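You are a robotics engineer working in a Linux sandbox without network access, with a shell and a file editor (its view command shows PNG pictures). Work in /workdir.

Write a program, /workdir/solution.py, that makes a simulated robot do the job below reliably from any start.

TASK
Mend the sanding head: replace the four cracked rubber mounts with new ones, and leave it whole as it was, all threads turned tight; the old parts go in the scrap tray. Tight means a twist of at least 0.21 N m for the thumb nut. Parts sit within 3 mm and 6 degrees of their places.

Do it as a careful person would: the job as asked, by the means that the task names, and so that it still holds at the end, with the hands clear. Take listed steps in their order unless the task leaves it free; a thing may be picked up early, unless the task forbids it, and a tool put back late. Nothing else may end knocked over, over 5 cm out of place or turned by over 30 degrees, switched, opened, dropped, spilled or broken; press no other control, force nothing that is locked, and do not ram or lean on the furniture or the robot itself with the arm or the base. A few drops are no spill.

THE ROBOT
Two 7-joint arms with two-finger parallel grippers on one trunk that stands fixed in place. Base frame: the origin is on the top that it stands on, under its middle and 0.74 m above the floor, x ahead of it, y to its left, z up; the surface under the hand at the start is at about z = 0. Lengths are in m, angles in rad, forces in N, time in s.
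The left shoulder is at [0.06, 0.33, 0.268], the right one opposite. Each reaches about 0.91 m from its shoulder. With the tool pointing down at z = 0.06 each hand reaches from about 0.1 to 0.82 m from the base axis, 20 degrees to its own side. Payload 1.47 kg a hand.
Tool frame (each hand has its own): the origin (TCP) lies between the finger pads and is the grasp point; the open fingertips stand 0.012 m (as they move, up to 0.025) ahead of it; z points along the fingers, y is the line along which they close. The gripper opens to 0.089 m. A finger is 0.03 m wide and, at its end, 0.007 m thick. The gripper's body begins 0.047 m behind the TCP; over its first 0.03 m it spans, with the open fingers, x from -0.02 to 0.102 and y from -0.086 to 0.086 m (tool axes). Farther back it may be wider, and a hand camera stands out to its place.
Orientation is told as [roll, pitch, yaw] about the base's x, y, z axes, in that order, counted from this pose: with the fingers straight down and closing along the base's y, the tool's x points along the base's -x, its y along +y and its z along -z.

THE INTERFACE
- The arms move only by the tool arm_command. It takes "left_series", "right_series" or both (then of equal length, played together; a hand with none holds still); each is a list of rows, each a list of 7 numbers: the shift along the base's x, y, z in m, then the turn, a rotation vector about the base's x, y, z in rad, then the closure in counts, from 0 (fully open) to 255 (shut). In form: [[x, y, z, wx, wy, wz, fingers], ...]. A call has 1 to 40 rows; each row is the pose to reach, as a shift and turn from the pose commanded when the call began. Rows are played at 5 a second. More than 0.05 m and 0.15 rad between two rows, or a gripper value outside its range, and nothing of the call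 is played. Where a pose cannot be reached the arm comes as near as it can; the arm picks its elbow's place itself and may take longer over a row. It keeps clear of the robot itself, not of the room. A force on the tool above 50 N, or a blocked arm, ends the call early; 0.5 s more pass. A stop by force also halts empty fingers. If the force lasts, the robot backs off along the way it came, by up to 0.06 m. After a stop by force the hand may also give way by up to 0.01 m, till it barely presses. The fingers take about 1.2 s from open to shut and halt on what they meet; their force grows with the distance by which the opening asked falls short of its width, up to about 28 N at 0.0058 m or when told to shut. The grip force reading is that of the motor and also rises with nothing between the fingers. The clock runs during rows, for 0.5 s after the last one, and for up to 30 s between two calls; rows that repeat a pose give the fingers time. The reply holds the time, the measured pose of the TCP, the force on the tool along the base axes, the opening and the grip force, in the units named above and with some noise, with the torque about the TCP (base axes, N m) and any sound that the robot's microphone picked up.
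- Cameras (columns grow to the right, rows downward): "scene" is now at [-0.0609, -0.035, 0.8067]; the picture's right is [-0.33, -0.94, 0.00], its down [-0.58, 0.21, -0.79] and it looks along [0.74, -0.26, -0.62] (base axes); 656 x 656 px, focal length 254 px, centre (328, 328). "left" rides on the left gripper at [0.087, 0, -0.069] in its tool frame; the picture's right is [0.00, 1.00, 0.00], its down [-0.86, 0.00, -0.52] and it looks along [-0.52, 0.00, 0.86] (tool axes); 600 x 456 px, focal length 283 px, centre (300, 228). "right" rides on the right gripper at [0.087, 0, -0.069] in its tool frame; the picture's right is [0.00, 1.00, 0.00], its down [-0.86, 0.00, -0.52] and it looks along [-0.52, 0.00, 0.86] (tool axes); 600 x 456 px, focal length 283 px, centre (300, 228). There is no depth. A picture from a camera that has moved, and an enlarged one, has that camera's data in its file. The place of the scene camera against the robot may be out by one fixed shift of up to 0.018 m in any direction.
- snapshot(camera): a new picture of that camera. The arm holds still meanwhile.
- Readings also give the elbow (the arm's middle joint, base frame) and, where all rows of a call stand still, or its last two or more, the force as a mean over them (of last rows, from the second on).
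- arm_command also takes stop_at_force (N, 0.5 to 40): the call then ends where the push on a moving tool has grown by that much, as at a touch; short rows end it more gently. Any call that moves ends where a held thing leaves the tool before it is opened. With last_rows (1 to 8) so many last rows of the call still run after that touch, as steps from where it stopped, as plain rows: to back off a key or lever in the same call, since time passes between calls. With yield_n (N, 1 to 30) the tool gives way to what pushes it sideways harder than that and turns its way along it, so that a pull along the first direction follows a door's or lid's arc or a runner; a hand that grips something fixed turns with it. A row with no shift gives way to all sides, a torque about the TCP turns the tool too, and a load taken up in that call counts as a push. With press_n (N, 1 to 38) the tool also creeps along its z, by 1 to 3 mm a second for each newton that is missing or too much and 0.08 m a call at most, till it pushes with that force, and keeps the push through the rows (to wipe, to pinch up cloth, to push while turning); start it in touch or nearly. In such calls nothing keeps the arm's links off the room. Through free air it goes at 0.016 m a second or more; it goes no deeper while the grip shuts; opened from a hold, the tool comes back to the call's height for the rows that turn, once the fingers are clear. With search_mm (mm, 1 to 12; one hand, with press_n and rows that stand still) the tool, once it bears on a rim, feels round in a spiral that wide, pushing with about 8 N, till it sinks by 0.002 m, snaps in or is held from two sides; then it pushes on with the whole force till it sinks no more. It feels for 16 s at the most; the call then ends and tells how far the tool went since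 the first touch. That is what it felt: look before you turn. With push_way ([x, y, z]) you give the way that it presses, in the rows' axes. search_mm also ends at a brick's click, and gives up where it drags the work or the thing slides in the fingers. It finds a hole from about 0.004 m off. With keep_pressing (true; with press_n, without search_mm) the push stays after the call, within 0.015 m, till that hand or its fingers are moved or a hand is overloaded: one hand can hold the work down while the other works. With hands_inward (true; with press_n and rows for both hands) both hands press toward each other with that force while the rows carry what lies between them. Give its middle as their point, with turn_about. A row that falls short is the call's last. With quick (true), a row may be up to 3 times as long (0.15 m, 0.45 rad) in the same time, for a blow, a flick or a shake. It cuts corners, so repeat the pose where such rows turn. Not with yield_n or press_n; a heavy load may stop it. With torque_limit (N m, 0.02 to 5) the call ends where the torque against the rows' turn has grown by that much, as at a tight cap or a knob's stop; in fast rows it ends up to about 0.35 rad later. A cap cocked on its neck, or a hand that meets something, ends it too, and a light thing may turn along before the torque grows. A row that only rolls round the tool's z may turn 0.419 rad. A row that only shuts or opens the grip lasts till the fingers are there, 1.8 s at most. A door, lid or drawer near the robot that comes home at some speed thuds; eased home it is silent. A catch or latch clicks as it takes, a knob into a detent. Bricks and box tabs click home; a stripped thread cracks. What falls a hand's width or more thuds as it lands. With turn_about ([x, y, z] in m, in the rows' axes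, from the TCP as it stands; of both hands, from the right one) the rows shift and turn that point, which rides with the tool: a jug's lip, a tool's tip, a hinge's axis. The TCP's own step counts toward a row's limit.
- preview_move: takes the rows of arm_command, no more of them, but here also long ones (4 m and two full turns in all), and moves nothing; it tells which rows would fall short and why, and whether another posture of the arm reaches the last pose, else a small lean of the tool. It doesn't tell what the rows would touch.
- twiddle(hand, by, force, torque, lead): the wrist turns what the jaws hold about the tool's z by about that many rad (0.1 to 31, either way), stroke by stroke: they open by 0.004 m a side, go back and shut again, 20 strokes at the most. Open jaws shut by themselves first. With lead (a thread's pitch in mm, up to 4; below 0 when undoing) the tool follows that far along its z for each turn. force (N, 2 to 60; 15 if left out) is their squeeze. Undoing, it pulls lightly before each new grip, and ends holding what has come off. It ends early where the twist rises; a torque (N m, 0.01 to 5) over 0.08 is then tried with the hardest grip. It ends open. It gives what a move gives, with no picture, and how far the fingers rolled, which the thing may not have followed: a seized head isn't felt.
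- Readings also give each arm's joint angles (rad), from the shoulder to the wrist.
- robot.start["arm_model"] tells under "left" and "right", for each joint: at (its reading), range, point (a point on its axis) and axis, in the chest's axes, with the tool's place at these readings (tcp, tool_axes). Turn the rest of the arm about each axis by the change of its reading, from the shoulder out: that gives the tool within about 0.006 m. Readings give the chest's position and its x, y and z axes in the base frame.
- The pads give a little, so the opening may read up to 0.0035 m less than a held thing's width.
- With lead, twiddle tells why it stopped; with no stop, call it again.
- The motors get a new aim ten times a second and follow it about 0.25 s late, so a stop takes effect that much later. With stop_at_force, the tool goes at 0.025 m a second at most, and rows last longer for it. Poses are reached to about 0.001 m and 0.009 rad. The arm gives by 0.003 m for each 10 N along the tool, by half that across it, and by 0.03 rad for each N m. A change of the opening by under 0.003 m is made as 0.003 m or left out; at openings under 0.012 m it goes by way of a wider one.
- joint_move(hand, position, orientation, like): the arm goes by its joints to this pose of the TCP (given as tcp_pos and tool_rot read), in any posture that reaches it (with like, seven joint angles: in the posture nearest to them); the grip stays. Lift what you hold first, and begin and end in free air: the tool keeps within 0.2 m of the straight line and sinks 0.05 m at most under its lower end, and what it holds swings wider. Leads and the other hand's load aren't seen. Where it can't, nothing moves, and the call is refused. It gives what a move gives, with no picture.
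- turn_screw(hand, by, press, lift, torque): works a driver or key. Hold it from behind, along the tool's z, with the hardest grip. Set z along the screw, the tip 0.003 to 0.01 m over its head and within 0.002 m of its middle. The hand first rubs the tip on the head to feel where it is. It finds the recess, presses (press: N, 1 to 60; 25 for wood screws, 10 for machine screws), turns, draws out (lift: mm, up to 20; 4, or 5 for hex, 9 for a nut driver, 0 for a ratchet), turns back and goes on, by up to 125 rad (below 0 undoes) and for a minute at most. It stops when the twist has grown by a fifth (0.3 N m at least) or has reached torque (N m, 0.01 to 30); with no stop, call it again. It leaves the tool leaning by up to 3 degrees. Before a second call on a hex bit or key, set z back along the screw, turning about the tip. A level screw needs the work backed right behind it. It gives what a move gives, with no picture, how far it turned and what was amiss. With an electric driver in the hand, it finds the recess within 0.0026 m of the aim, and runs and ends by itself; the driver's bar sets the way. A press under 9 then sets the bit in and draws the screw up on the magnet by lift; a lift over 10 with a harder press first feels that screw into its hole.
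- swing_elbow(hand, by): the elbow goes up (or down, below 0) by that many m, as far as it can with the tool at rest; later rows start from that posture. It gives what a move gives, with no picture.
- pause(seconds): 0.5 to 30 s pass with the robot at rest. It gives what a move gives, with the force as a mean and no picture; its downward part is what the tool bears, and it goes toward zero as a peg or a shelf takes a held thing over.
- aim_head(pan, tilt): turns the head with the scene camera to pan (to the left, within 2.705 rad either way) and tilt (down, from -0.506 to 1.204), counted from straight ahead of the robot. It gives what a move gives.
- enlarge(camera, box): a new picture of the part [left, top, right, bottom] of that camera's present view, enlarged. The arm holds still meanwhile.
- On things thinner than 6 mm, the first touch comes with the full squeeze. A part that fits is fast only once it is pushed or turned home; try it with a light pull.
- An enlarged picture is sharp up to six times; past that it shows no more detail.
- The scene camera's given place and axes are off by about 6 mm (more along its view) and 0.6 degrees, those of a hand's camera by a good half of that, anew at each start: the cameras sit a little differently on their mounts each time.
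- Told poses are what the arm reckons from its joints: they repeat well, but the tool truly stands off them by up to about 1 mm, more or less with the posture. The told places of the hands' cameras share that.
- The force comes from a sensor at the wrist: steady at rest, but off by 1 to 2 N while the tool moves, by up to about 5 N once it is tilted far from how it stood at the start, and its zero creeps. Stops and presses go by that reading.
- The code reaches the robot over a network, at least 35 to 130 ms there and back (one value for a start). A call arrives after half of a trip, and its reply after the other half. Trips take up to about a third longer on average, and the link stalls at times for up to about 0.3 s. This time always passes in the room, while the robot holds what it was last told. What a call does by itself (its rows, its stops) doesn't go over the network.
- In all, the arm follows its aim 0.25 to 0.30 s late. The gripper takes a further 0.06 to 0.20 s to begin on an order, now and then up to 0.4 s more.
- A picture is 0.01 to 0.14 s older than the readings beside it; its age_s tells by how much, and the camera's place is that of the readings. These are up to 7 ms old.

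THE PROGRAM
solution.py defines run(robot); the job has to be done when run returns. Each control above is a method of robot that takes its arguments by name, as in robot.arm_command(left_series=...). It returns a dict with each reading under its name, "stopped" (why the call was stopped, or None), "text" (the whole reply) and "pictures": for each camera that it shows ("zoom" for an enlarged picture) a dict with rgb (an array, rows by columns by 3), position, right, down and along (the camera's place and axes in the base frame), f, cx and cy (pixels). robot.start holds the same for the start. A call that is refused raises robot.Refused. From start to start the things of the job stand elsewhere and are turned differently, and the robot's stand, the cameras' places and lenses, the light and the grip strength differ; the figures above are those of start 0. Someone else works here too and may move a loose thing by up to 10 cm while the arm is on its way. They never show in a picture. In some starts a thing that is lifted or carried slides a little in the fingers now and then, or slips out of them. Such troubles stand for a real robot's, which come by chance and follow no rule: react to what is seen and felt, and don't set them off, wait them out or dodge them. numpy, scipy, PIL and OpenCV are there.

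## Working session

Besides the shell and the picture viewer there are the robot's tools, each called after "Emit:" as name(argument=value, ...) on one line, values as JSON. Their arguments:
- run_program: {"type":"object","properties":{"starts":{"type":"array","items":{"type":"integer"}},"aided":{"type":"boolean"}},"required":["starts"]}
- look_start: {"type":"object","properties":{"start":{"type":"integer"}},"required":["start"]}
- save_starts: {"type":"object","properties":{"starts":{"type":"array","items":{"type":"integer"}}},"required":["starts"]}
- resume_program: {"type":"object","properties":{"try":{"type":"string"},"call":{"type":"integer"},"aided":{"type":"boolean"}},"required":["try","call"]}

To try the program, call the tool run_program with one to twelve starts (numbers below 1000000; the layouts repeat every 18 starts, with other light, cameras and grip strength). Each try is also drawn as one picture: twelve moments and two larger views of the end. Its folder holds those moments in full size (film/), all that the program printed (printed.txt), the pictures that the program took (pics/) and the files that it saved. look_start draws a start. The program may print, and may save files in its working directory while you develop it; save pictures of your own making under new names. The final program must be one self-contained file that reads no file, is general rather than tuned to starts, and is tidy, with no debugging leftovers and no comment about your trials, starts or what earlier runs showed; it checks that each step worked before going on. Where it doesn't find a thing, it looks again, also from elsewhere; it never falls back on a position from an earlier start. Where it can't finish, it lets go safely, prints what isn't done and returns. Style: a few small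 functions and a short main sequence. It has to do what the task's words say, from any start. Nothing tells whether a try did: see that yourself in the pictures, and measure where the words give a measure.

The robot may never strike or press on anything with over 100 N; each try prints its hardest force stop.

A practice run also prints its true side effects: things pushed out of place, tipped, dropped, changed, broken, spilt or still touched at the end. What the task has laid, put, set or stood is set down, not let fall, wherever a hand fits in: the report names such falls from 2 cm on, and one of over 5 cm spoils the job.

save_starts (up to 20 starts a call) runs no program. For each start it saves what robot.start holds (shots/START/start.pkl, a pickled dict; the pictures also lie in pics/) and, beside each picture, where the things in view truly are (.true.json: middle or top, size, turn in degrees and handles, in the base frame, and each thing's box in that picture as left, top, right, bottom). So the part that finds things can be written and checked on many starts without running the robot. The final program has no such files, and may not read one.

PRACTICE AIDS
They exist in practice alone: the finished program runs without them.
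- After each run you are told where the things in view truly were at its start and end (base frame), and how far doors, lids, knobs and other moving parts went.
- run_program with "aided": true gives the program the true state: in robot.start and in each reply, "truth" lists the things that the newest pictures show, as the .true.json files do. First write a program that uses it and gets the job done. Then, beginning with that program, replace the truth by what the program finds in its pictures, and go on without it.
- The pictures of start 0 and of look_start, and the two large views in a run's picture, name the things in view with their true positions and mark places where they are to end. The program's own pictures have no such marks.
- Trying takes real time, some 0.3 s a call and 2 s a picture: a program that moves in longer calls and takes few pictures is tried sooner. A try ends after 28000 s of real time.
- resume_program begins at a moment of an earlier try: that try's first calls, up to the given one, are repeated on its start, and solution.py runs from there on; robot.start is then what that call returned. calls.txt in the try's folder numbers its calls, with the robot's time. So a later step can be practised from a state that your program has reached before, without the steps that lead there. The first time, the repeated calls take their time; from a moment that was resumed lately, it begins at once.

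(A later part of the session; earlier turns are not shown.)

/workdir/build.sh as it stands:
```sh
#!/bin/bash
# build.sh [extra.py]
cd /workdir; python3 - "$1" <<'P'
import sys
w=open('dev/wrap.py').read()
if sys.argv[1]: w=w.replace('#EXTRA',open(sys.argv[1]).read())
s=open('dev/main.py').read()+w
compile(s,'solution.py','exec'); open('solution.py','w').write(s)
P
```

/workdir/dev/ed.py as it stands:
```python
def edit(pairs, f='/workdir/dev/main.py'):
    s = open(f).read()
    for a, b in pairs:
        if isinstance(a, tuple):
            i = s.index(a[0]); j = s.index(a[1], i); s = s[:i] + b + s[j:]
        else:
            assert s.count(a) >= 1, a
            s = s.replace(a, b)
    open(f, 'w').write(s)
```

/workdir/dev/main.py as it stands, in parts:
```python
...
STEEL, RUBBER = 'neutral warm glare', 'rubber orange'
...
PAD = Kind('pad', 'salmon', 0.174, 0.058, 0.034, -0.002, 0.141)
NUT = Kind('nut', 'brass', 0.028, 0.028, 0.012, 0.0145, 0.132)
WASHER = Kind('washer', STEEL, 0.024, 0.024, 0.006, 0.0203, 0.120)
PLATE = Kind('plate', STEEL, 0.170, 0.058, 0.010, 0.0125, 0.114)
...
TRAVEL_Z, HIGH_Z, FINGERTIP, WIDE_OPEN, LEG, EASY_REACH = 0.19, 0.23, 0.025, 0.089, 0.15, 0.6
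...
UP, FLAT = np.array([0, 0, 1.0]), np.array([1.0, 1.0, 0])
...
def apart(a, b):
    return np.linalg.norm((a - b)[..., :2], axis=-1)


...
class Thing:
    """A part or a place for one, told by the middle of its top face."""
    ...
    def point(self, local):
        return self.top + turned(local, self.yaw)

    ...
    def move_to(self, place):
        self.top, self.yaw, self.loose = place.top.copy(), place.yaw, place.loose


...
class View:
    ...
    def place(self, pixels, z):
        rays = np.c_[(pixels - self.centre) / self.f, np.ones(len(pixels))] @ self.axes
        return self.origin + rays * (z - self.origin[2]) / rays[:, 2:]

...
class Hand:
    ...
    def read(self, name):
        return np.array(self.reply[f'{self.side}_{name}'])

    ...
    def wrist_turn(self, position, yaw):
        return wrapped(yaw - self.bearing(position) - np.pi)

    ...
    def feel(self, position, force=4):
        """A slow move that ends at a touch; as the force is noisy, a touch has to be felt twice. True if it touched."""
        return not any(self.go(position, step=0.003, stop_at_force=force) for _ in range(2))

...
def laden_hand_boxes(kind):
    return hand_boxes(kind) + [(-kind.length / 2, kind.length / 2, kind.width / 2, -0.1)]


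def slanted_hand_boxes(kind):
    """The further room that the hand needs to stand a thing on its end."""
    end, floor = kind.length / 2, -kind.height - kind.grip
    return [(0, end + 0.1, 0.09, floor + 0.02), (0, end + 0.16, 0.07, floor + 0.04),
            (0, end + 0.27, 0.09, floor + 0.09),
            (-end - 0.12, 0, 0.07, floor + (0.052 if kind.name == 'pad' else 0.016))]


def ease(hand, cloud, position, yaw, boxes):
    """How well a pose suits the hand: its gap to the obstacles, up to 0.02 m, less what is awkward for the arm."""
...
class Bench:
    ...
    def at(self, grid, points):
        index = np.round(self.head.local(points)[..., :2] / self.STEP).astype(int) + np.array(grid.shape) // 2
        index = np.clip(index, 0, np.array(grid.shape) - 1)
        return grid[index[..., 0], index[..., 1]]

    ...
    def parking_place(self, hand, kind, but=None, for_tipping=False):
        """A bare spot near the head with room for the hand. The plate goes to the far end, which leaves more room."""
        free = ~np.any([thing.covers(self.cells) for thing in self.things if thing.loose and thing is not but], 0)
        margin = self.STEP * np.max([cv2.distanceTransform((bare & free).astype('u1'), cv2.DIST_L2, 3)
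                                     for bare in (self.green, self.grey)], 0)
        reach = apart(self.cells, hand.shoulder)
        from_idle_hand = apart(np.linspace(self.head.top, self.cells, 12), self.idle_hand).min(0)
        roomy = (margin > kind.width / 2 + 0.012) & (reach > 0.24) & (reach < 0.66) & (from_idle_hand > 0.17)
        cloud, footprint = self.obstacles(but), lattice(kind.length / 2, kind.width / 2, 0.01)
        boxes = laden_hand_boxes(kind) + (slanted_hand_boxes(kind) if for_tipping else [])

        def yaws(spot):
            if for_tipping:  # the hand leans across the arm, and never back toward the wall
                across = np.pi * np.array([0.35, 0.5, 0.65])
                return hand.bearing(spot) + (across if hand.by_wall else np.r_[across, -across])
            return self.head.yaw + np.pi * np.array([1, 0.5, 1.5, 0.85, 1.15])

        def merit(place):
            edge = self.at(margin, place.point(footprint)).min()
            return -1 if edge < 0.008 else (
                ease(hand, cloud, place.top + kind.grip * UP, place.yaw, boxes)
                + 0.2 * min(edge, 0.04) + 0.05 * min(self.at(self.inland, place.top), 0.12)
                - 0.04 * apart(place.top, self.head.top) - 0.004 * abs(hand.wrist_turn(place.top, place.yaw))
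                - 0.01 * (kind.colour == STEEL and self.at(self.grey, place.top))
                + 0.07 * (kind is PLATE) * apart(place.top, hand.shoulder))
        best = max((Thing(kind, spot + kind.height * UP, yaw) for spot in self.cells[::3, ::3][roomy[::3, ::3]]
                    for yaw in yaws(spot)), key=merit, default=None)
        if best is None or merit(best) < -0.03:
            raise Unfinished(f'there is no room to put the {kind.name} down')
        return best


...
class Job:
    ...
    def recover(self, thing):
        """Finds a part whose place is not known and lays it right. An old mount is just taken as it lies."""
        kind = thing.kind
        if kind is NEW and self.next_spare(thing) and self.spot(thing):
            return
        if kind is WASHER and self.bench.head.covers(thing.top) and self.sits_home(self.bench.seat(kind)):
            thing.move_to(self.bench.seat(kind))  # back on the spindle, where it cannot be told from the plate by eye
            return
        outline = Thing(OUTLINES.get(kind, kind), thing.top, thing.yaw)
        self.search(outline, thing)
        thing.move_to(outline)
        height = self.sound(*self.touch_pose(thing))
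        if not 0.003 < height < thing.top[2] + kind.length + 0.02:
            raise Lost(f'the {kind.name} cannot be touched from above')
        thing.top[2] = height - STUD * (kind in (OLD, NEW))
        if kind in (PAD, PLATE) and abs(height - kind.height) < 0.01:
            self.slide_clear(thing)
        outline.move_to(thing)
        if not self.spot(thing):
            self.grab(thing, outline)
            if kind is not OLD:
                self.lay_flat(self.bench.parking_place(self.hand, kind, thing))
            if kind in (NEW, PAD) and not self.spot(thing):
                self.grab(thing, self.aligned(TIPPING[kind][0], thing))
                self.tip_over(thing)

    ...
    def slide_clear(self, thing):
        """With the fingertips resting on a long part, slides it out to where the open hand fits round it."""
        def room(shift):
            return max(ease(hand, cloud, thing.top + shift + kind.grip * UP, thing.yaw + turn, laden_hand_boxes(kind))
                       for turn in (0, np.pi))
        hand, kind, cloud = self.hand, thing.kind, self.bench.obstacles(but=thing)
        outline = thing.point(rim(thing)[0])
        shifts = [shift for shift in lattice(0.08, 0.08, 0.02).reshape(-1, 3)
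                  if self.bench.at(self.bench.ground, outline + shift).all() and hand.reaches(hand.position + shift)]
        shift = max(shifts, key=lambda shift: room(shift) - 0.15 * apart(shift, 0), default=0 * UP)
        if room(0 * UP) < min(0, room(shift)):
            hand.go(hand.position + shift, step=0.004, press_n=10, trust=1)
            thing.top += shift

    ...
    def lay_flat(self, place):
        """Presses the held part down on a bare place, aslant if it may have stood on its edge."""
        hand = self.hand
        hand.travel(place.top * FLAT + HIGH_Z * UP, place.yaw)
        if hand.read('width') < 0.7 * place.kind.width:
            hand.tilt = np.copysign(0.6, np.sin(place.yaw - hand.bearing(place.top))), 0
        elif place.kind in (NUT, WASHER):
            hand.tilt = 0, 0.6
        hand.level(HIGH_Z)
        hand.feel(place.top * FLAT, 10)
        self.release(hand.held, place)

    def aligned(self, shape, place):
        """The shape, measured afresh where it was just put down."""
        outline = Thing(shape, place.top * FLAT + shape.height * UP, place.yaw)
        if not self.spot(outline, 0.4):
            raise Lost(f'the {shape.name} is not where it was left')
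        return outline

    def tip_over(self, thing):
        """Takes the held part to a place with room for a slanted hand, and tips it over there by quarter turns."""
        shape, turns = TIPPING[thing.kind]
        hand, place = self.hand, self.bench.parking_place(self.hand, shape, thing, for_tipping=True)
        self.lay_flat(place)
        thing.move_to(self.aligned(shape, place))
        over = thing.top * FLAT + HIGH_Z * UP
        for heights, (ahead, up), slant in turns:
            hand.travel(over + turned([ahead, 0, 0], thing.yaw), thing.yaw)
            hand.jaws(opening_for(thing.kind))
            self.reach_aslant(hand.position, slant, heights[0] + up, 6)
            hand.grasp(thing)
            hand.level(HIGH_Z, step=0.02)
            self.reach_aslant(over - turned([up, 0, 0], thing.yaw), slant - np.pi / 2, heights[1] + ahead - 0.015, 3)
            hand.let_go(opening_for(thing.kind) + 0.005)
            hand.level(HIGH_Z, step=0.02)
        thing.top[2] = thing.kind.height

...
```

View /workdir/runs/051_start2024/film.png

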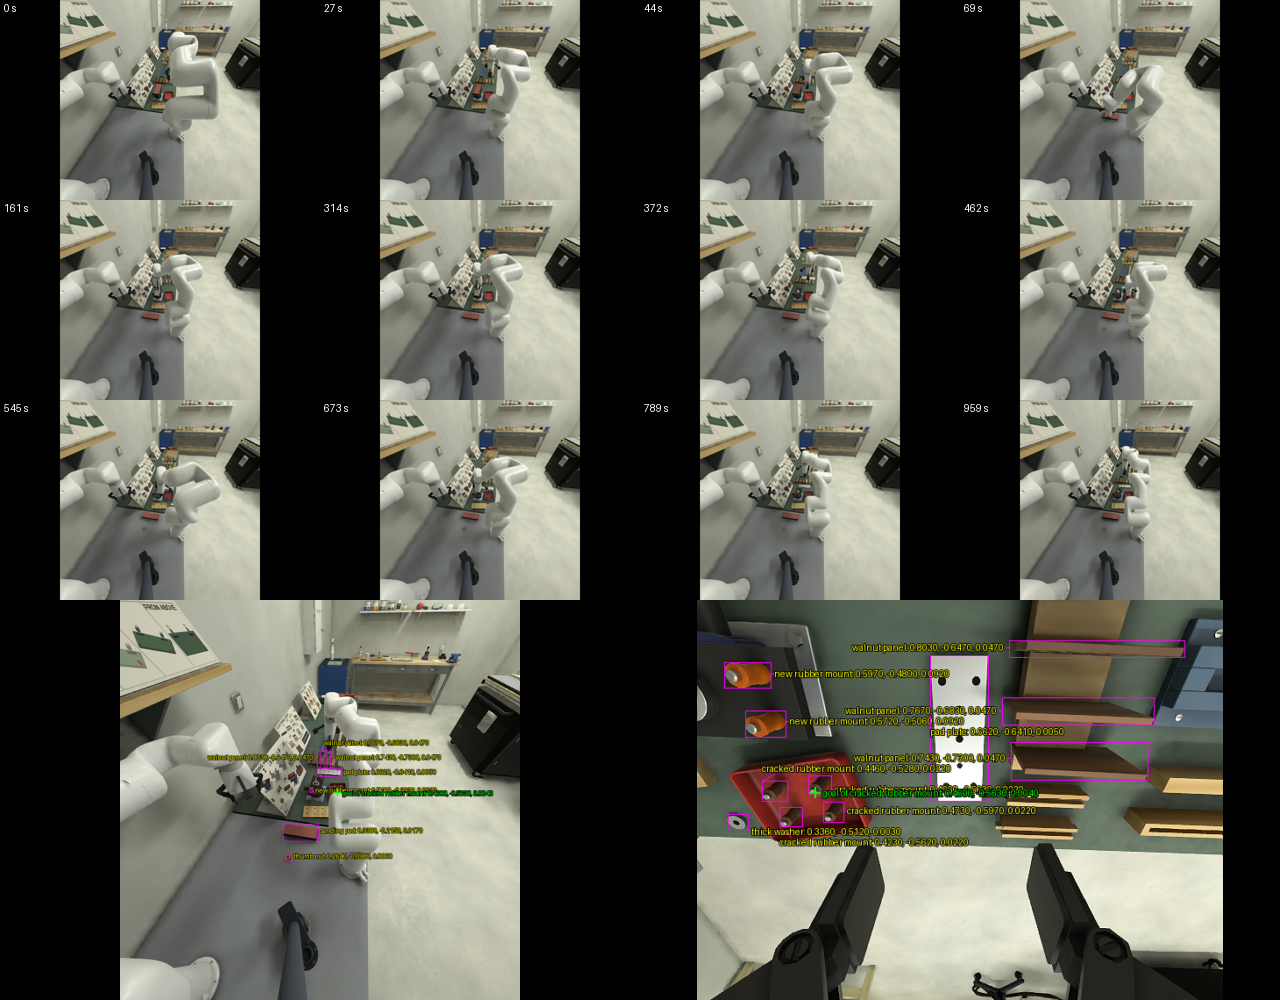

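```bash
cd /workdir; cp dev/main.py dev/main_v11.py; python3 - <<'E'
s=open('dev/main.py').read()
def rep(a,b):
    global s
    assert s.count(a)==1,a
    s=s.replace(a,b)
rep("""        boxes = laden_hand_boxes(kind) + (slanted_hand_boxes(kind) if for_tipping else [])
""","""        boxes = laden_hand_boxes(kind) + (slanted_hand_boxes(kind) if for_tipping else [])
        tall = cloud[cloud[:, 2] > TRAVEL_Z]
""")
rep("""                - 0.01 * (kind.colour == STEEL and self.at(self.grey, place.top))
""","""                + 0.2 * apart(tall, place.top).min(initial=0.18) - 0.036
                - 0.01 * (kind.colour == STEEL and self.at(self.grey, place.top))
""")
rep("if kind in (PAD, PLATE) and abs(height - kind.height) < 0.01:","if kind is PLATE and abs(height - kind.height) < 0.01:")
rep("slides it out to where the open hand fits round it.","slides it out to where the open hand fits round it.")
rep("resting on a long part,","resting on a flat part,")
rep("""        self.lay_flat(place)
        thing.move_to(self.aligned(shape, place))""","""        (self.set_down if thing.kind is NUT else self.lay_flat)(place)
        thing.move_to(self.aligned(shape, place))""")
rep("        hand.feel(place.top * FLAT, 10)\n","        hand.feel(place.top * FLAT, 4 if place.kind in (NUT, WASHER) else 10)\n")
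open('dev/main.py','w').write(s)
E
python3 dev/offrisk.py
```

```text
0 r plate [ 0.11 -0.14] r0.50 [21  0  0]/14; washer [-0.45  0.07] r0.33 [0 0 1]/51; nut [-0.39  0.  ] r0.26 [0 8 0]/60; pad [-0.09 -0.15] r0.31 [20  0  0]/24
1 l plate [ 0.02 -0.16] r0.55 [0 0 0]/6; washer [-0.13 -0.16] r0.46 [0 0 0]/27; nut [-0.41 -0.13] r0.36 [0 0 0]/42; pad [-0.3  -0.11] r0.35 [0 0 0]/29
2 l plate [ 0.1  -0.15] r0.60 [21  0  0]/14; washer [-0.19 -0.15] r0.41 [0 0 0]/11; nut [-0.42 -0.13] r0.36 [0 0 0]/42; pad [-0.3  -0.11] r0.35 [0 0 0]/33
3 l plate [ 0.09 -0.15] r0.60 [18  0  0]/16; washer [-0.06 -0.12] r0.47 [0 0 0]/24; nut [-0.06 -0.18] r0.51 [0 0 0]/33; pad [-0.31 -0.1 ] r0.33 [0 0 0]/27
4 r plate [ 0.06 -0.16] r0.45 [20  0  0]/10; washer [-0.18  0.08] r0.39 [4 0 0]/43; nut [-0.07 -0.15] r0.32 [3 0 0]/26; pad [-0.31  0.07] r0.33 [0 0 0]/34
5 r plate [ 0.11 -0.16] r0.49 [54  0  0]/11; washer [-0.04 -0.15] r0.35 [3 0 0]/26; nut [-0.09 -0.18] r0.30 [3 0 0]/28; pad [-0.28  0.02] r0.29 [35  0  7]/42
6 l plate [0.17 0.08] r0.57 [93  0  0]/16; washer [-0.04 -0.13] r0.49 [7 0 0]/13; nut [-0.03 -0.19] r0.54 [0 0 0]/21; pad [-0.3  -0.12] r0.35 [0 0 0]/28
7 l plate [ 0.09 -0.15] r0.60 [18  0  0]/16; washer [-0.06 -0.12] r0.47 [0 0 0]/20; nut [-0.06 -0.18] r0.51 [3 0 0]/26; pad [-0.3  -0.11] r0.35 [0 0 0]/25
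8 r plate [ 0.17 -0.1 ] r0.61 [78  8  0]/23; washer [-0.09 -0.19] r0.35 [8 0 0]/12; nut [-0.48  0.07] r0.32 [1 0 3]/60; pad [-0.31 -0.01] r0.27 [20  2  0]/49
9 l plate [ 0.1  -0.14] r0.60 [25  0  0]/16; washer [-0.06 -0.16] r0.50 [0 0 0]/25; nut [-0.42 -0.13] r0.36 [0 0 0]/42; pad [-0.3  -0.11] r0.35 [0 0 0]/27
10 l plate [ 0.05 -0.18] r0.58 [0 0 0]/6; washer [-0.01 -0.1 ] r0.49 [0 0 0]/27; nut [-0.42 -0.13] r0.36 [0 0 0]/42; pad [-0.3  -0.11] r0.35 [0 0 0]/26
11 r plate [-0.03 -0.15] r0.37 [0 0 0]/2; washer [-0.16 -0.13] r0.25 [ 2 11  0]/42; nut [-0.3  -0.03] r0.24 [17 17 17]/45; pad [ 0.17 -0.18] r0.55 [12  0  0]/8
12 l plate [-0.01 -0.16] r0.53 [14  0  0]/7; washer [0.14 0.11] r0.53 [41  0  0]/53; nut [-0.43 -0.13] r0.36 [0 0 0]/41; pad [-0.31 -0.1 ] r0.33 [0 0 0]/27
13 r plate [ 0.11 -0.16] r0.45 [37  0  0]/8; washer [ 0.01 -0.1 ] r0.37 [5 0 0]/18; nut [-0.3  -0.01] r0.25 [10 16  9]/55; pad [-0.09 -0.16] r0.26 [12 12  0]/24
14 l plate [ 0.06 -0.14] r0.57 [16  0  0]/12; washer [-0.07 -0.15] r0.48 [0 0 0]/21; nut [-0.41 -0.13] r0.36 [0 0 0]/42; pad [-0.3  -0.11] r0.35 [0 0 0]/25
15 l plate [-0.3  -0.11] r0.35 [6 0 0]/15; washer [-0.01 -0.12] r0.50 [12  0  0]/16; nut [ 0.03 -0.16] r0.56 [4 0 0]/21; pad [-0.42 -0.13] r0.36 [0 0 0]/32
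16 r plate [-0.02 -0.15] r0.37 [0 0 0]/2; washer [ 0.11 -0.18] r0.49 [0 0 0]/25; nut [-0.16 -0.13] r0.25 [ 2 12  0]/41; pad [-0.34 -0.01] r0.25 [31 19 31]/41
17 r plate [ 0.01 -0.18] r0.39 [0 0 0]/5; washer [ 0.01 -0.1 ] r0.41 [7 0 0]/26; nut [-0.48  0.14] r0.41 [0 0 0]/28; pad [-0.37  0.08] r0.34 [0 0 0]/40
{'plate': np.float64(0.237), 'washer': np.float64(0.06), 'nut': np.float64(0.06), 'pad': np.float64(0.095)}
```

```bash
cd /workdir; python3 - <<'E'
s=open('dev/main.py').read()
a=s.index("        def merit(place):"); b=s.index("        best = max((Thing(kind, spot")
s=s[:a]+'''        def room(place):
            edge = self.at(margin, place.point(footprint)).min()
            return -1 if edge < 0.008 else (ease(hand, cloud, place.top + kind.grip * UP, place.yaw, boxes)
                                            + 0.2 * min(edge, 0.04))

        def merit(place):
            return (room(place) + 0.17 * apart(tall, place.top).min(initial=0.18)
                    + 0.05 * min(self.at(self.inland, place.top), 0.12)
                    - 0.04 * apart(place.top, self.head.top) - 0.004 * abs(hand.wrist_turn(place.top, place.yaw))
                    - 0.01 * (kind.colour == STEEL and self.at(self.grey, place.top))
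                    + 0.07 * (kind is PLATE) * apart(place.top, hand.shoulder))
'''+s[b:]
s=s.replace("if best is None or merit(best) < -0.03:","if best is None or room(best) < -0.03:")
open('dev/main.py','w').write(s)
E
python3 dev/offrisk.py; ./build.sh
```

```text
0 r plate [ 0.11 -0.14] r0.50 [21  0  0]/14; washer [-0.45  0.07] r0.33 [0 0 1]/60; nut [-0.3   0.03] r0.30 [15  0 17]/40; pad [-0.09 -0.15] r0.31 [20  0  0]/24
1 l plate [ 0.02 -0.16] r0.55 [0 0 0]/6; washer [-0.13 -0.16] r0.46 [0 0 0]/27; nut [-0.41 -0.13] r0.36 [0 0 0]/42; pad [-0.3  -0.11] r0.35 [0 0 0]/29
2 l plate [ 0.1  -0.15] r0.60 [21  0  0]/14; washer [-0.19 -0.15] r0.41 [0 0 0]/11; nut [-0.42 -0.13] r0.36 [0 0 0]/42; pad [-0.3  -0.11] r0.35 [0 0 0]/33
3 l plate [ 0.09 -0.15] r0.60 [18  0  0]/16; washer [-0.06 -0.12] r0.47 [0 0 0]/24; nut [-0.06 -0.18] r0.51 [0 0 0]/33; pad [-0.31 -0.1 ] r0.33 [0 0 0]/27
4 r plate [ 0.06 -0.16] r0.45 [20  0  0]/10; washer [-0.18  0.08] r0.39 [4 0 0]/43; nut [-0.07 -0.15] r0.32 [3 0 0]/26; pad [-0.31  0.07] r0.33 [0 0 0]/34
5 r plate [ 0.11 -0.16] r0.49 [54  0  0]/11; washer [-0.04 -0.15] r0.35 [3 0 0]/26; nut [-0.09 -0.18] r0.30 [3 0 0]/28; pad [-0.28  0.02] r0.29 [35  0  7]/42
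6 l plate [0.17 0.08] r0.57 [93  0  0]/16; washer [-0.04 -0.13] r0.49 [7 0 0]/13; nut [-0.03 -0.19] r0.54 [0 0 0]/21; pad [-0.3  -0.12] r0.35 [0 0 0]/28
7 l plate [ 0.09 -0.15] r0.60 [18  0  0]/16; washer [-0.06 -0.12] r0.47 [0 0 0]/20; nut [-0.06 -0.18] r0.51 [3 0 0]/26; pad [-0.3  -0.11] r0.35 [0 0 0]/25
8 r plate [ 0.17 -0.1 ] r0.61 [78  8  0]/23; washer [-0.09 -0.19] r0.35 [8 0 0]/12; nut [-0.48  0.07] r0.32 [1 0 3]/60; pad [-0.3   0.04] r0.32 [34  0  7]/38
9 l plate [ 0.1  -0.14] r0.60 [25  0  0]/16; washer [-0.06 -0.16] r0.50 [0 0 0]/25; nut [-0.42 -0.13] r0.36 [0 0 0]/42; pad [-0.3  -0.11] r0.35 [0 0 0]/27
10 l plate [ 0.05 -0.18] r0.58 [0 0 0]/6; washer [-0.01 -0.1 ] r0.49 [0 0 0]/27; nut [-0.42 -0.13] r0.36 [0 0 0]/42; pad [-0.3  -0.11] r0.35 [0 0 0]/26
11 r plate [-0.03 -0.15] r0.37 [0 0 0]/2; washer [-0.16 -0.13] r0.25 [ 2 11  0]/42; nut [-0.3  -0.03] r0.24 [17 17 17]/45; pad [ 0.17 -0.18] r0.55 [12  0  0]/8
12 l plate [-0.01 -0.16] r0.53 [14  0  0]/7; washer [0.14 0.11] r0.53 [41  0  0]/53; nut [-0.43 -0.13] r0.36 [0 0 0]/41; pad [-0.31 -0.1 ] r0.33 [0 0 0]/27
13 r plate [ 0.11 -0.16] r0.45 [37  0  0]/8; washer [ 0.01 -0.1 ] r0.37 [5 0 0]/18; nut [-0.3  -0.01] r0.25 [10 16  9]/55; pad [-0.09 -0.16] r0.26 [12 12  0]/24
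14 l plate [ 0.06 -0.14] r0.57 [16  0  0]/12; washer [-0.07 -0.15] r0.48 [0 0 0]/21; nut [-0.41 -0.13] r0.36 [0 0 0]/42; pad [-0.3  -0.11] r0.35 [0 0 0]/25
15 l plate [-0.3  -0.11] r0.35 [6 0 0]/15; washer [-0.01 -0.12] r0.50 [12  0  0]/16; nut [ 0.03 -0.16] r0.56 [4 0 0]/21; pad [-0.42 -0.13] r0.36 [0 0 0]/32
16 r plate [-0.02 -0.15] r0.37 [0 0 0]/2; washer [ 0.11 -0.18] r0.49 [0 0 0]/25; nut [-0.16 -0.13] r0.25 [ 2 12  0]/41; pad [-0.34 -0.01] r0.25 [31 19 31]/41
17 r plate [ 0.01 -0.18] r0.39 [0 0 0]/5; washer [ 0.01 -0.1 ] r0.41 [7 0 0]/26; nut [-0.48  0.14] r0.41 [0 0 0]/28; pad [-0.37  0.08] r0.34 [0 0 0]/40
{'plate': np.float64(0.237), 'washer': np.float64(0.06), 'nut': np.float64(0.065), 'pad': np.float64(0.101)}
```

Emit:
run_program(starts=[3006,3008,3010,3011,3012,3014,3016,3017,3018,3019,3022,3023], aided=true)

```text
start 3006: the program ran to its end; ended at 1077 s after 438 calls; force stops 0; side effects: none; picture: runs/055_start3006/film.png
truly, at the start (base frame, m): new rubber mount middle [0.39, -0.343, 0.028], turned -35.0 degrees; new rubber mount middle [0.416, -0.307, 0.028], turned -35.0 degrees; new rubber mount middle [0.442, -0.27, 0.028], turned -35.0 degrees; new rubber mount middle [0.469, -0.233, 0.028], turned -35.0 degrees; pad plate middle [0.506, -0.414, 0.109], turned -45.0 degrees; sanding pad middle [0.506, -0.414, 0.124], turned -45.0 degrees; cracked rubber mount middle [0.449, -0.383, 0.092], turned -45.0 degrees; cracked rubber mount middle [0.474, -0.357, 0.092], turned -45.0 degrees; cracked rubber mount middle [0.537, -0.47, 0.092], turned -45.0 degrees; cracked rubber mount middle [0.562, -0.445, 0.092], turned -45.0 degrees; scrap tray top [0.667, -0.493, 0.004], turned 127.0 degrees; spares block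 middle [0.413, -0.277, 0.008], turned -35.0 degrees; leaflet middle [0.743, -0.223, 0.133], turned -38.0 degrees; scrap tray middle [0.667, -0.493, 0.015], turned 127.0 degrees
truly, at the end (base frame, m): new rubber mount middle [0.537, -0.47, 0.092], turned 61.0 degrees; new rubber mount middle [0.475, -0.357, 0.092], turned -75.0 degrees; new rubber mount middle [0.562, -0.445, 0.092], turned -45.0 degrees; new rubber mount middle [0.449, -0.382, 0.092], turned -75.0 degrees; pad plate middle [0.505, -0.413, 0.109], turned -45.0 degrees; sanding pad middle [0.505, -0.413, 0.124], turned -45.0 degrees; cracked rubber mount middle [0.679, -0.459, 0.022], turned 15.0 degrees; cracked rubber mount middle [0.631, -0.495, 0.022], turned 135.0 degrees; cracked rubber mount middle [0.703, -0.491, 0.022], turned -150.0 degrees; cracked rubber mount middle [0.655, -0.527, 0.022], turned 111.0 degrees; scrap tray top [0.667, -0.493, 0.004], turned 127.0 degrees; walnut panel middle [0.696, -0.682, 0.047], turned -45.0 degrees; scrap tray middle [0.667, -0.493, 0.015], turned 127.0 degrees; walnut panel middle [0.732, -0.647, 0.047], turned -45.0 degrees; cross bar middle [0.659, -0.734, 0.015], turned -45.0 degrees; cross bar middle [0.622, -0.771, 0.015], turned -45.0 degrees

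start 3008: the program ran to its end; ended at 1151 s after 530 calls; force stops 0; side effects: none; picture: runs/055_start3008/film.png
truly, at the start (base frame, m): new rubber mount middle [0.54, 0.275, 0.028], turned 61.0 degrees; new rubber mount middle [0.501, 0.297, 0.028], turned 61.0 degrees; new rubber mount middle [0.462, 0.319, 0.028], turned 61.0 degrees; new rubber mount middle [0.422, 0.341, 0.028], turned 61.0 degrees; pad plate middle [0.484, 0.435, 0.109], turned 45.0 degrees; sanding pad middle [0.484, 0.435, 0.124], turned 45.0 degrees; scrap tray top [0.588, 0.56, 0.004], turned -82.0 degrees; spares block middle [0.472, 0.291, 0.008], turned 61.0 degrees
truly, at the end (base frame, m): new rubber mount middle [0.453, 0.378, 0.092], turned -104.0 degrees; new rubber mount middle [0.541, 0.466, 0.092], turned 150.0 degrees; pad plate middle [0.484, 0.435, 0.109], turned 45.0 degrees; sanding pad middle [0.484, 0.435, 0.124], turned 44.0 degrees; cracked rubber mount middle [0.615, 0.583, 0.022], turned -150.0 degrees; cracked rubber mount middle [0.556, 0.575, 0.022], turned -180.0 degrees; cracked rubber mount middle [0.62, 0.543, 0.022], turned -15.0 degrees; cracked rubber mount middle [0.561, 0.536, 0.022], turned 165.0 degrees; scrap tray top [0.588, 0.56, 0.004], turned -82.0 degrees; scrap tray middle [0.588, 0.56, 0.015], turned -82.0 degrees; walnut panel middle [0.753, 0.626, 0.047], turned 45.0 degrees; walnut panel middle [0.718, 0.661, 0.047], turned 45.0 degrees; cross bar middle [0.805, 0.588, 0.015], turned 45.0 degrees; cross bar middle [0.841, 0.552, 0.015], turned 45.0 degrees; walnut panel middle [0.682, 0.697, 0.047], turned 45.0 degrees; spares block middle [0.471, 0.29, 0.008], turned 61.0 degrees

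start 3010: the program ran to its end; ended at 1055 s after 445 calls; force stops 0; side effects: none; picture: runs/055_start3010/film.png
truly, at the start (base frame, m): new rubber mount middle [0.274, -0.42, 0.028], turned -47.0 degrees; new rubber mount middle [0.307, -0.389, 0.028], turned -47.0 degrees; new rubber mount middle [0.339, -0.359, 0.028], turned -47.0 degrees; new rubber mount middle [0.372, -0.328, 0.028], turned -47.0 degrees; pad plate middle [0.506, -0.414, 0.109], turned -45.0 degrees; sanding pad middle [0.506, -0.414, 0.124], turned -45.0 degrees; cracked rubber mount middle [0.449, -0.383, 0.092], turned -45.0 degrees; scrap tray top [0.61, -0.56, 0.004], turned -40.0 degrees; leaflet middle [0.757, -0.207, 0.133], turned -49.0 degrees; spares block middle [0.309, -0.359, 0.008], turned -47.0 degrees
truly, at the end (base frame, m): new rubber mount middle [0.537, -0.471, 0.092], turned -45.0 degrees; new rubber mount middle [0.449, -0.382, 0.092], turned -44.0 degrees; pad plate middle [0.506, -0.414, 0.109], turned -45.0 degrees; sanding pad middle [0.506, -0.414, 0.124], turned -45.0 degrees; cracked rubber mount middle [0.614, -0.523, 0.022], turned -45.0 degrees; cracked rubber mount middle [0.575, -0.57, 0.022], turned 45.0 degrees; cracked rubber mount middle [0.645, -0.55, 0.022], turned -45.0 degrees; cracked rubber mount middle [0.606, -0.596, 0.022], turned -60.0 degrees; scrap tray top [0.61, -0.56, 0.004], turned -40.0 degrees; scrap tray middle [0.61, -0.56, 0.015], turned -40.0 degrees; walnut panel middle [0.696, -0.682, 0.047], turned -45.0 degrees; walnut panel middle [0.732, -0.647, 0.047], turned -45.0 degrees; cross bar middle [0.659, -0.734, 0.015], turned -45.0 degrees; cross bar middle [0.622, -0.771, 0.015],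 turned -45.0 degrees; walnut panel middle [0.767, -0.612, 0.047], turned -45.0 degrees; leaflet middle [0.757, -0.207, 0.133], turned -49.0 degrees

start 3011: the program ran to its end; ended at 1040 s after 434 calls; force stops 0; side effects: none; picture: runs/055_start3011/film.png
truly, at the start (base frame, m): new rubber mount middle [0.351, -0.393, 0.028], turned -40.0 degrees; new rubber mount middle [0.38, -0.359, 0.028], turned -40.0 degrees; new rubber mount middle [0.409, -0.325, 0.028], turned -40.0 degrees; new rubber mount middle [0.438, -0.291, 0.028], turned -40.0 degrees; pad plate middle [0.506, -0.414, 0.109], turned -45.0 degrees; sanding pad middle [0.506, -0.414, 0.124], turned -45.0 degrees; cracked rubber mount middle [0.449, -0.383, 0.092], turned -45.0 degrees; cracked rubber mount middle [0.474, -0.357, 0.092], turned -45.0 degrees; scrap tray top [0.617, -0.55, 0.004], turned -52.0 degrees; spares block middle [0.379, -0.329, 0.008], turned -40.0 degrees; leaflet middle [0.705, -0.258, 0.133], turned -47.0 degrees; scrap tray middle [0.617, -0.55, 0.015], turned -52.0 degrees
truly, at the end (base frame, m): new rubber mount middle [0.537, -0.47, 0.092], turned -44.0 degrees; new rubber mount middle [0.474, -0.357, 0.092], turned 165.0 degrees; new rubber mount middle [0.562, -0.445, 0.092], turned -119.0 degrees; new rubber mount middle [0.449, -0.383, 0.092], turned 45.0 degrees; pad plate middle [0.505, -0.414, 0.109], turned -45.0 degrees; sanding pad middle [0.505, -0.414, 0.124], turned -45.0 degrees; cracked rubber mount middle [0.628, -0.516, 0.022], turned 45.0 degrees; cracked rubber mount middle [0.581, -0.553, 0.022], turned 45.0 degrees; cracked rubber mount middle [0.653, -0.548, 0.022], turned -45.0 degrees; cracked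 rubber mount middle [0.606, -0.584, 0.022], turned -45.0 degrees; scrap tray top [0.617, -0.55, 0.004], turned -52.0 degrees; scrap tray middle [0.617, -0.55, 0.015], turned -52.0 degrees; walnut panel middle [0.696, -0.682, 0.047], turned -45.0 degrees; walnut panel middle [0.732, -0.647, 0.047], turned -45.0 degrees; cross bar middle [0.659, -0.734, 0.015], turned -45.0 degrees; cross bar middle [0.622, -0.771, 0.015], turned -45.0 degrees

start 3012: the program ran to its end; ended at 1155 s after 530 calls; force stops 0; side effects: none; picture: runs/055_start3012/film.png
truly, at the start (base frame, m): new rubber mount middle [0.495, 0.246, 0.028], turned 46.0 degrees; new rubber mount middle [0.463, 0.277, 0.028], turned 46.0 degrees; new rubber mount middle [0.43, 0.308, 0.028], turned 46.0 degrees; new rubber mount middle [0.398, 0.339, 0.028], turned 46.0 degrees; pad plate middle [0.484, 0.435, 0.109], turned 45.0 degrees; sanding pad middle [0.484, 0.435, 0.124], turned 45.0 degrees; cracked rubber mount middle [0.453, 0.378, 0.092], turned 45.0 degrees; cracked rubber mount middle [0.428, 0.404, 0.092], turned 45.0 degrees; cracked rubber mount middle [0.541, 0.466, 0.092], turned 45.0 degrees; scrap tray top [0.634, 0.426, 0.004], turned -22.0 degrees; leaflet middle [-0.006, 0.459, 0.811], turned 45.0 degrees
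truly, at the end (base frame, m): new rubber mount middle [0.541, 0.465, 0.092], turned -120.0 degrees; new rubber mount middle [0.454, 0.378, 0.092], turned 136.0 degrees; pad plate middle [0.485, 0.435, 0.109], turned 45.0 degrees; sanding pad middle [0.485, 0.435, 0.124], turned 45.0 degrees; cracked rubber mount middle [0.627, 0.462, 0.022], turned -30.0 degrees; cracked rubber mount middle [0.604, 0.406, 0.022], turned 60.0 degrees; cracked rubber mount middle [0.664, 0.447, 0.022], turned -15.0 degrees; cracked rubber mount middle [0.642, 0.391, 0.022], turned 75.0 degrees; scrap tray top [0.635, 0.426, 0.004], turned -22.0 degrees; scrap tray middle [0.635, 0.426, 0.015], turned -22.0 degrees; walnut panel middle [0.753, 0.626, 0.047], turned 45.0 degrees; walnut panel middle [0.718, 0.661, 0.047], turned 45.0 degrees; cross bar middle [0.805, 0.588, 0.015], turned 45.0 degrees; cross bar middle [0.841, 0.552, 0.015], turned 45.0 degrees; walnut panel middle [0.682, 0.697, 0.047], turned 45.0 degrees; panel rack middle [0.7, 0.679, 0.012], turned 45.0 degrees

start 3014: the program ran to its end; ended at 1060 s after 432 calls; force stops 0; side effects: none; picture: runs/055_start3014/film.png
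truly, at the start (base frame, m): new rubber mount middle [0.378, -0.437, 0.028], turned -36.0 degrees; new rubber mount middle [0.404, -0.401, 0.028], turned -36.0 degrees; new rubber mount middle [0.431, -0.364, 0.028], turned -36.0 degrees; new rubber mount middle [0.457, -0.328, 0.028], turned -36.0 degrees; pad plate middle [0.541, -0.449, 0.109], turned -45.0 degrees; sanding pad middle [0.541, -0.449, 0.124], turned -45.0 degrees; cracked rubber mount middle [0.484, -0.418, 0.092], turned -45.0 degrees; cracked rubber mount middle [0.51, -0.392, 0.092], turned -45.0 degrees; cracked rubber mount middle [0.572, -0.506, 0.092], turned -45.0 degrees; scrap tray top [0.46, -0.563, 0.004], turned -124.0 degrees; scrap tray middle [0.46, -0.563, 0.015], turned -124.0 degrees; leaflet middle [0.699, -0.292, 0.133], turned -48.0 degrees; spares block middle [0.401, -0.371, 0.008], turned -36.0 degrees; leaflet middle [0.565, 0.042, 0.811], turned -45.0 degrees
truly, at the end (base frame, m): new rubber mount middle [0.572, -0.506, 0.092], turned -45.0 degrees; new rubber mount middle [0.51, -0.392, 0.092], turned -31.0 degrees; new rubber mount middle [0.598, -0.481, 0.092], turned -135.0 degrees; new rubber mount middle [0.484, -0.418, 0.092], turned 60.0 degrees; pad plate middle [0.541, -0.449, 0.109], turned -45.0 degrees; sanding pad middle [0.541, -0.449, 0.124], turned -45.0 degrees; cracked rubber mount middle [0.423, -0.563, 0.022], turned -30.0 degrees; cracked rubber mount middle [0.473, -0.596, 0.022], turned -30.0 degrees; cracked rubber mount middle [0.446, -0.53, 0.022], turned -30.0 degrees; cracked rubber mount middle [0.496, -0.563, 0.022], turned -30.0 degrees; scrap tray top [0.46, -0.563, 0.004], turned -124.0 degrees; scrap tray middle [0.46, -0.563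, 0.015], turned -124.0 degrees; walnut panel middle [0.732, -0.718, 0.047], turned -45.0 degrees; walnut panel middle [0.767, -0.682, 0.047], turned -45.0 degrees; cross bar middle [0.694, -0.769, 0.015], turned -45.0 degrees; cross bar middle [0.658, -0.806, 0.015], turned -45.0 degrees

start 3016: the program ran to its end; ended at 1108 s after 512 calls; force stops 0; side effects: none; picture: runs/055_start3016/film.png
truly, at the start (base frame, m): new rubber mount middle [0.513, 0.248, 0.028], turned 56.0 degrees; new rubber mount middle [0.475, 0.273, 0.028], turned 56.0 degrees; new rubber mount middle [0.438, 0.298, 0.028], turned 56.0 degrees; new rubber mount middle [0.4, 0.323, 0.028], turned 56.0 degrees; pad plate middle [0.484, 0.435, 0.109], turned 45.0 degrees; sanding pad middle [0.484, 0.435, 0.124], turned 45.0 degrees; cracked rubber mount middle [0.453, 0.378, 0.092], turned 45.0 degrees; cracked rubber mount middle [0.428, 0.404, 0.092], turned 45.0 degrees; cracked rubber mount middle [0.515, 0.492, 0.092], turned 45.0 degrees; scrap tray top [0.65, 0.52, 0.004], turned 39.0 degrees; leaflet middle [0.314, 0.652, 0.133], turned 45.0 degrees; leaflet middle [-0.006, 0.459, 0.811], turned 45.0 degrees
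truly, at the end (base frame, m): new rubber mount middle [0.453, 0.379, 0.092], turned -104.0 degrees; new rubber mount middle [0.542, 0.466, 0.092], turned 136.0 degrees; pad plate middle [0.485, 0.435, 0.109], turned 45.0 degrees; sanding pad middle [0.485, 0.435, 0.124], turned 45.0 degrees; cracked rubber mount middle [0.615, 0.531, 0.022], turned 135.0 degrees; cracked rubber mount middle [0.653, 0.484, 0.022], turned 135.0 degrees; cracked rubber mount middle [0.646, 0.555, 0.022], turned 45.0 degrees; cracked rubber mount middle [0.684, 0.51, 0.022], turned -30.0 degrees; scrap tray top [0.65, 0.52, 0.004], turned 39.0 degrees; scrap tray middle [0.65, 0.52, 0.015], turned 39.0 degrees; walnut panel middle [0.753, 0.626, 0.047], turned 45.0 degrees; walnut panel middle [0.718, 0.661, 0.047], turned 45.0 degrees; cross bar middle [0.805, 0.588, 0.015], turned 45.0 degrees; cross bar middle [0.841, 0.552, 0.015], turned 45.0 degrees; walnut panel middle [0.682, 0.697, 0.047], turned 45.0 degrees; panel rack middle [0.7, 0.679, 0.012], turned 45.0 degrees

start 3017: the program ran to its end; ended at 1137 s after 480 calls; force stops 0; side effects: none; picture: runs/055_start3017/film.png
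truly, at the start (base frame, m): new rubber mount middle [0.353, -0.331, 0.028], turned -45.0 degrees; new rubber mount middle [0.385, -0.299, 0.028], turned -45.0 degrees; new rubber mount middle [0.416, -0.267, 0.028], turned -45.0 degrees; new rubber mount middle [0.448, -0.236, 0.028], turned -45.0 degrees; pad plate middle [0.506, -0.414, 0.109], turned -45.0 degrees; sanding pad middle [0.506, -0.414, 0.124], turned -45.0 degrees; cracked rubber mount middle [0.449, -0.383, 0.092], turned -45.0 degrees; cracked rubber mount middle [0.474, -0.357, 0.092], turned -45.0 degrees; cracked rubber mount middle [0.537, -0.47, 0.092], turned -45.0 degrees; scrap tray top [0.593, -0.554, 0.004], turned 147.0 degrees; leaflet middle [0.529, 0.077, 0.811], turned -45.0 degrees; spares block middle [0.386, -0.269, 0.008], turned -45.0 degrees
truly, at the end (base frame, m): new rubber mount middle [0.449, -0.382, 0.092], turned -45.0 degrees; new rubber mount middle [0.475, -0.357, 0.092], turned 135.0 degrees; new rubber mount middle [0.562, -0.445, 0.092], turned -60.0 degrees; new rubber mount middle [0.537, -0.47, 0.092], turned -60.0 degrees; pad plate middle [0.506, -0.414, 0.109], turned -45.0 degrees; sanding pad middle [0.506, -0.414, 0.124], turned -45.0 degrees; cracked rubber mount middle [0.594, -0.52, 0.022], turned 30.0 degrees; cracked rubber mount middle [0.561, -0.568, 0.022], turned 150.0 degrees; cracked rubber mount middle [0.625, -0.54, 0.022], turned 45.0 degrees; cracked rubber mount middle [0.593, -0.591, 0.022], turned 105.0 degrees; scrap tray top [0.594, -0.554, 0.004], turned 146.0 degrees; scrap tray middle [0.594, -0.554, 0.015], turned 146.0 degrees; walnut panel middle [0.696, -0.682, 0.047], turned -45.0 degrees; walnut panel middle [0.732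, -0.647, 0.047], turned -45.0 degrees; cross bar middle [0.659, -0.734, 0.015], turned -45.0 degrees; cross bar middle [0.622, -0.771, 0.015], turned -45.0 degrees

start 3018: the program ran to its end; ended at 1140 s after 550 calls; force stops 0; side effects: none; picture: runs/055_start3018/film.png
truly, at the start (base frame, m): new rubber mount middle [0.477, 0.208, 0.028], turned 36.0 degrees; new rubber mount middle [0.45, 0.244, 0.028], turned 36.0 degrees; new rubber mount middle [0.424, 0.28, 0.028], turned 36.0 degrees; new rubber mount middle [0.397, 0.317, 0.028], turned 36.0 degrees; pad plate middle [0.484, 0.435, 0.109], turned 45.0 degrees; sanding pad middle [0.484, 0.435, 0.124], turned 45.0 degrees; cracked rubber mount middle [0.453, 0.378, 0.092], turned 45.0 degrees; cracked rubber mount middle [0.428, 0.404, 0.092], turned 45.0 degrees; cracked rubber mount middle [0.515, 0.492, 0.092], turned 45.0 degrees; scrap tray top [0.639, 0.505, 0.004], turned 32.0 degrees; leaflet middle [0.295, 0.709, 0.133], turned 42.0 degrees; spares block middle [0.421, 0.25, 0.008], turned 36.0 degrees; leaflet middle [-0.006, 0.459, 0.811], turned 45.0 degrees
truly, at the end (base frame, m): new rubber mount middle [0.541, 0.467, 0.092], turned -120.0 degrees; new rubber mount middle [0.453, 0.379, 0.092], turned 121.0 degrees; pad plate middle [0.485, 0.435, 0.109], turned 45.0 degrees; sanding pad middle [0.485, 0.435, 0.124], turned 45.0 degrees; cracked rubber mount middle [0.606, 0.52, 0.022], turned 120.0 degrees; cracked rubber mount middle [0.639, 0.469, 0.022], turned 120.0 degrees; cracked rubber mount middle [0.64, 0.541, 0.022], turned 30.0 degrees; cracked rubber mount middle [0.672, 0.49, 0.022], turned 135.0 degrees; scrap tray top [0.639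, 0.506, 0.004], turned 32.0 degrees; scrap tray middle [0.639, 0.506, 0.015], turned 32.0 degrees; walnut panel middle [0.753, 0.626, 0.047], turned 45.0 degrees; walnut panel middle [0.718, 0.661, 0.047], turned 45.0 degrees; cross bar middle [0.805, 0.588, 0.015], turned 45.0 degrees; cross bar middle [0.841, 0.552, 0.015], turned 45.0 degrees; walnut panel middle [0.682, 0.697, 0.047], turned 45.0 degrees; panel rack middle [0.7, 0.679, 0.012], turned 45.0 degrees

start 3019: the program ran to its end; ended at 1348 s after 561 calls; force stops 0; side effects: none; picture: runs/055_start3019/film.png
truly, at the start (base frame, m): new rubber mount middle [0.331, -0.321, 0.028], turned -50.0 degrees; new rubber mount middle [0.366, -0.292, 0.028], turned -50.0 degrees; new rubber mount middle [0.4, -0.263, 0.028], turned -50.0 degrees; new rubber mount middle [0.434, -0.233, 0.028], turned -50.0 degrees; pad plate middle [0.47, -0.378, 0.109], turned -45.0 degrees; sanding pad middle [0.47, -0.378, 0.124], turned -45.0 degrees; cracked rubber mount middle [0.439, -0.322, 0.092], turned -45.0 degrees; scrap tray top [0.569, -0.496, 0.004], turned 114.0 degrees; leaflet middle [0.683, -0.211, 0.133], turned -56.0 degrees; spares block middle [0.37, -0.262, 0.008], turned -50.0 degrees
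truly, at the end (base frame, m): new rubber mount middle [0.501, -0.435, 0.092], turned 51.0 degrees; new rubber mount middle [0.439, -0.322, 0.092], turned -179.0 degrees; new rubber mount middle [0.527, -0.41, 0.092], turned -85.0 degrees; new rubber mount middle [0.414, -0.347, 0.092], turned 42.0 degrees; pad plate middle [0.469, -0.378, 0.109], turned -45.0 degrees; sanding pad middle [0.469, -0.378, 0.124], turned -45.0 degrees; cracked rubber mount middle [0.55, -0.525, 0.022], turned 126.0 degrees; cracked rubber mount middle [0.605, -0.501, 0.022], turned -175.0 degrees; cracked rubber mount middle [0.534, -0.488, 0.022], turned 180.0 degrees; cracked rubber mount middle [0.588, -0.464, 0.022], turned 30.0 degrees; scrap tray top [0.569, -0.496, 0.004], turned 114.0 degrees; scrap tray middle [0.569, -0.496, 0.015], turned 114.0 degrees; walnut panel middle [0.661, -0.647, 0.047], turned -45.0 degrees; walnut panel middle [0.696, -0.612, 0.047], turned -45.0 degrees; leaflet middle [0.683, -0.211, 0.133], turned -56.0 degrees; cross bar middle [0.624, -0.699, 0.015], turned -45.0 degrees

start 3022: the program ran to its end; ended at 1014 s after 436 calls; force stops 0; side effects: none; picture: runs/055_start3022/film.png
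truly, at the start (base frame, m): new rubber mount middle [0.359, -0.329, 0.028], turned -65.0 degrees; new rubber mount middle [0.4, -0.31, 0.028], turned -65.0 degrees; new rubber mount middle [0.441, -0.291, 0.028], turned -65.0 degrees; new rubber mount middle [0.481, -0.272, 0.028], turned -65.0 degrees; pad plate middle [0.506, -0.414, 0.109], turned -45.0 degrees; sanding pad middle [0.506, -0.414, 0.124], turned -45.0 degrees; cracked rubber mount middle [0.449, -0.383, 0.092], turned -45.0 degrees; cracked rubber mount middle [0.537, -0.47, 0.092], turned -45.0 degrees; scrap tray top [0.58, -0.565, 0.004], turned -63.0 degrees; leaflet middle [0.693, -0.237, 0.133], turned -39.0 degrees; scrap tray middle [0.58, -0.565, 0.015], turned -63.0 degrees; spares block middle [0.412, -0.282, 0.008], turned -65.0 degrees
truly, at the end (base frame, m): new rubber mount middle [0.449, -0.383, 0.092], turned 30.0 degrees; new rubber mount middle [0.475, -0.358, 0.092], turned -75.0 degrees; new rubber mount middle [0.562, -0.445, 0.092], turned -135.0 degrees; new rubber mount middle [0.537, -0.47, 0.092], turned 45.0 degrees; pad plate middle [0.505, -0.414, 0.109], turned -45.0 degrees; sanding pad middle [0.505, -0.414, 0.124], turned -45.0 degrees; cracked rubber mount middle [0.597, -0.533, 0.022], turned 30.0 degrees; cracked rubber mount middle [0.544, -0.561, 0.022], turned 30.0 degrees; cracked rubber mount middle [0.616, -0.568, 0.022], turned -166.0 degrees; cracked rubber mount middle [0.562, -0.597, 0.022], turned 30.0 degrees; scrap tray top [0.58, -0.565, 0.004], turned -63.0 degrees; scrap tray middle [0.58, -0.565, 0.015], turned -63.0 degrees; walnut panel middle [0.696, -0.682, 0.047], turned -45.0 degrees; walnut panel middle [0.732, -0.647, 0.047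], turned -45.0 degrees; cross bar middle [0.659, -0.734, 0.015], turned -45.0 degrees; cross bar middle [0.622, -0.771, 0.015], turned -45.0 degrees

start 3023: the program ran to its end; ended at 1048 s after 436 calls; force stops 0; side effects: none; picture: runs/055_start3023/film.png
truly, at the start (base frame, m): new rubber mount middle [0.342, -0.409, 0.028], turned -29.0 degrees; new rubber mount middle [0.364, -0.369, 0.028], turned -29.0 degrees; new rubber mount middle [0.386, -0.33, 0.028], turned -29.0 degrees; new rubber mount middle [0.407, -0.291, 0.028], turned -29.0 degrees; pad plate middle [0.506, -0.414, 0.109], turned -45.0 degrees; sanding pad middle [0.506, -0.414, 0.124], turned -45.0 degrees; cracked rubber mount middle [0.449, -0.383, 0.092], turned -45.0 degrees; cracked rubber mount middle [0.474, -0.357, 0.092], turned -45.0 degrees; cracked rubber mount middle [0.562, -0.445, 0.092], turned -45.0 degrees; scrap tray top [0.571, -0.571, 0.004], turned 29.0 degrees; leaflet middle [0.733, -0.256, 0.133], turned -34.0 degrees; spares block middle [0.357, -0.34, 0.008], turned -29.0 degrees
truly, at the end (base frame, m): new rubber mount middle [0.449, -0.383, 0.092], turned -44.0 degrees; new rubber mount middle [0.562, -0.445, 0.092], turned -31.0 degrees; new rubber mount middle [0.475, -0.357, 0.092], turned -72.0 degrees; new rubber mount middle [0.537, -0.47, 0.092], turned 60.0 degrees; pad plate middle [0.505, -0.414, 0.109], turned -45.0 degrees; sanding pad middle [0.505, -0.414, 0.124], turned -45.0 degrees; cracked rubber mount middle [0.54, -0.554, 0.022], turned 75.0 degrees; cracked rubber mount middle [0.568, -0.607, 0.022], turned -45.0 degrees; cracked rubber mount middle [0.574, -0.535, 0.022], turned 30.0 degrees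; cracked rubber mount middle [0.603, -0.588, 0.022], turned -60.0 degrees; scrap tray top [0.572, -0.571, 0.004], turned 29.0 degrees; scrap tray middle [0.572, -0.571, 0.015], turned 29.0 degrees; walnut panel middle [0.696, -0.682, 0.047], turned -45.0 degrees; walnut panel middle [0.732, -0.647, 0.047], turned -45.0 degrees; cross bar middle [0.659, -0.734, 0.015], turned -45.0 degrees; cross bar middle [0.622, -0.771, 0.015], turned -45.0 degrees
```

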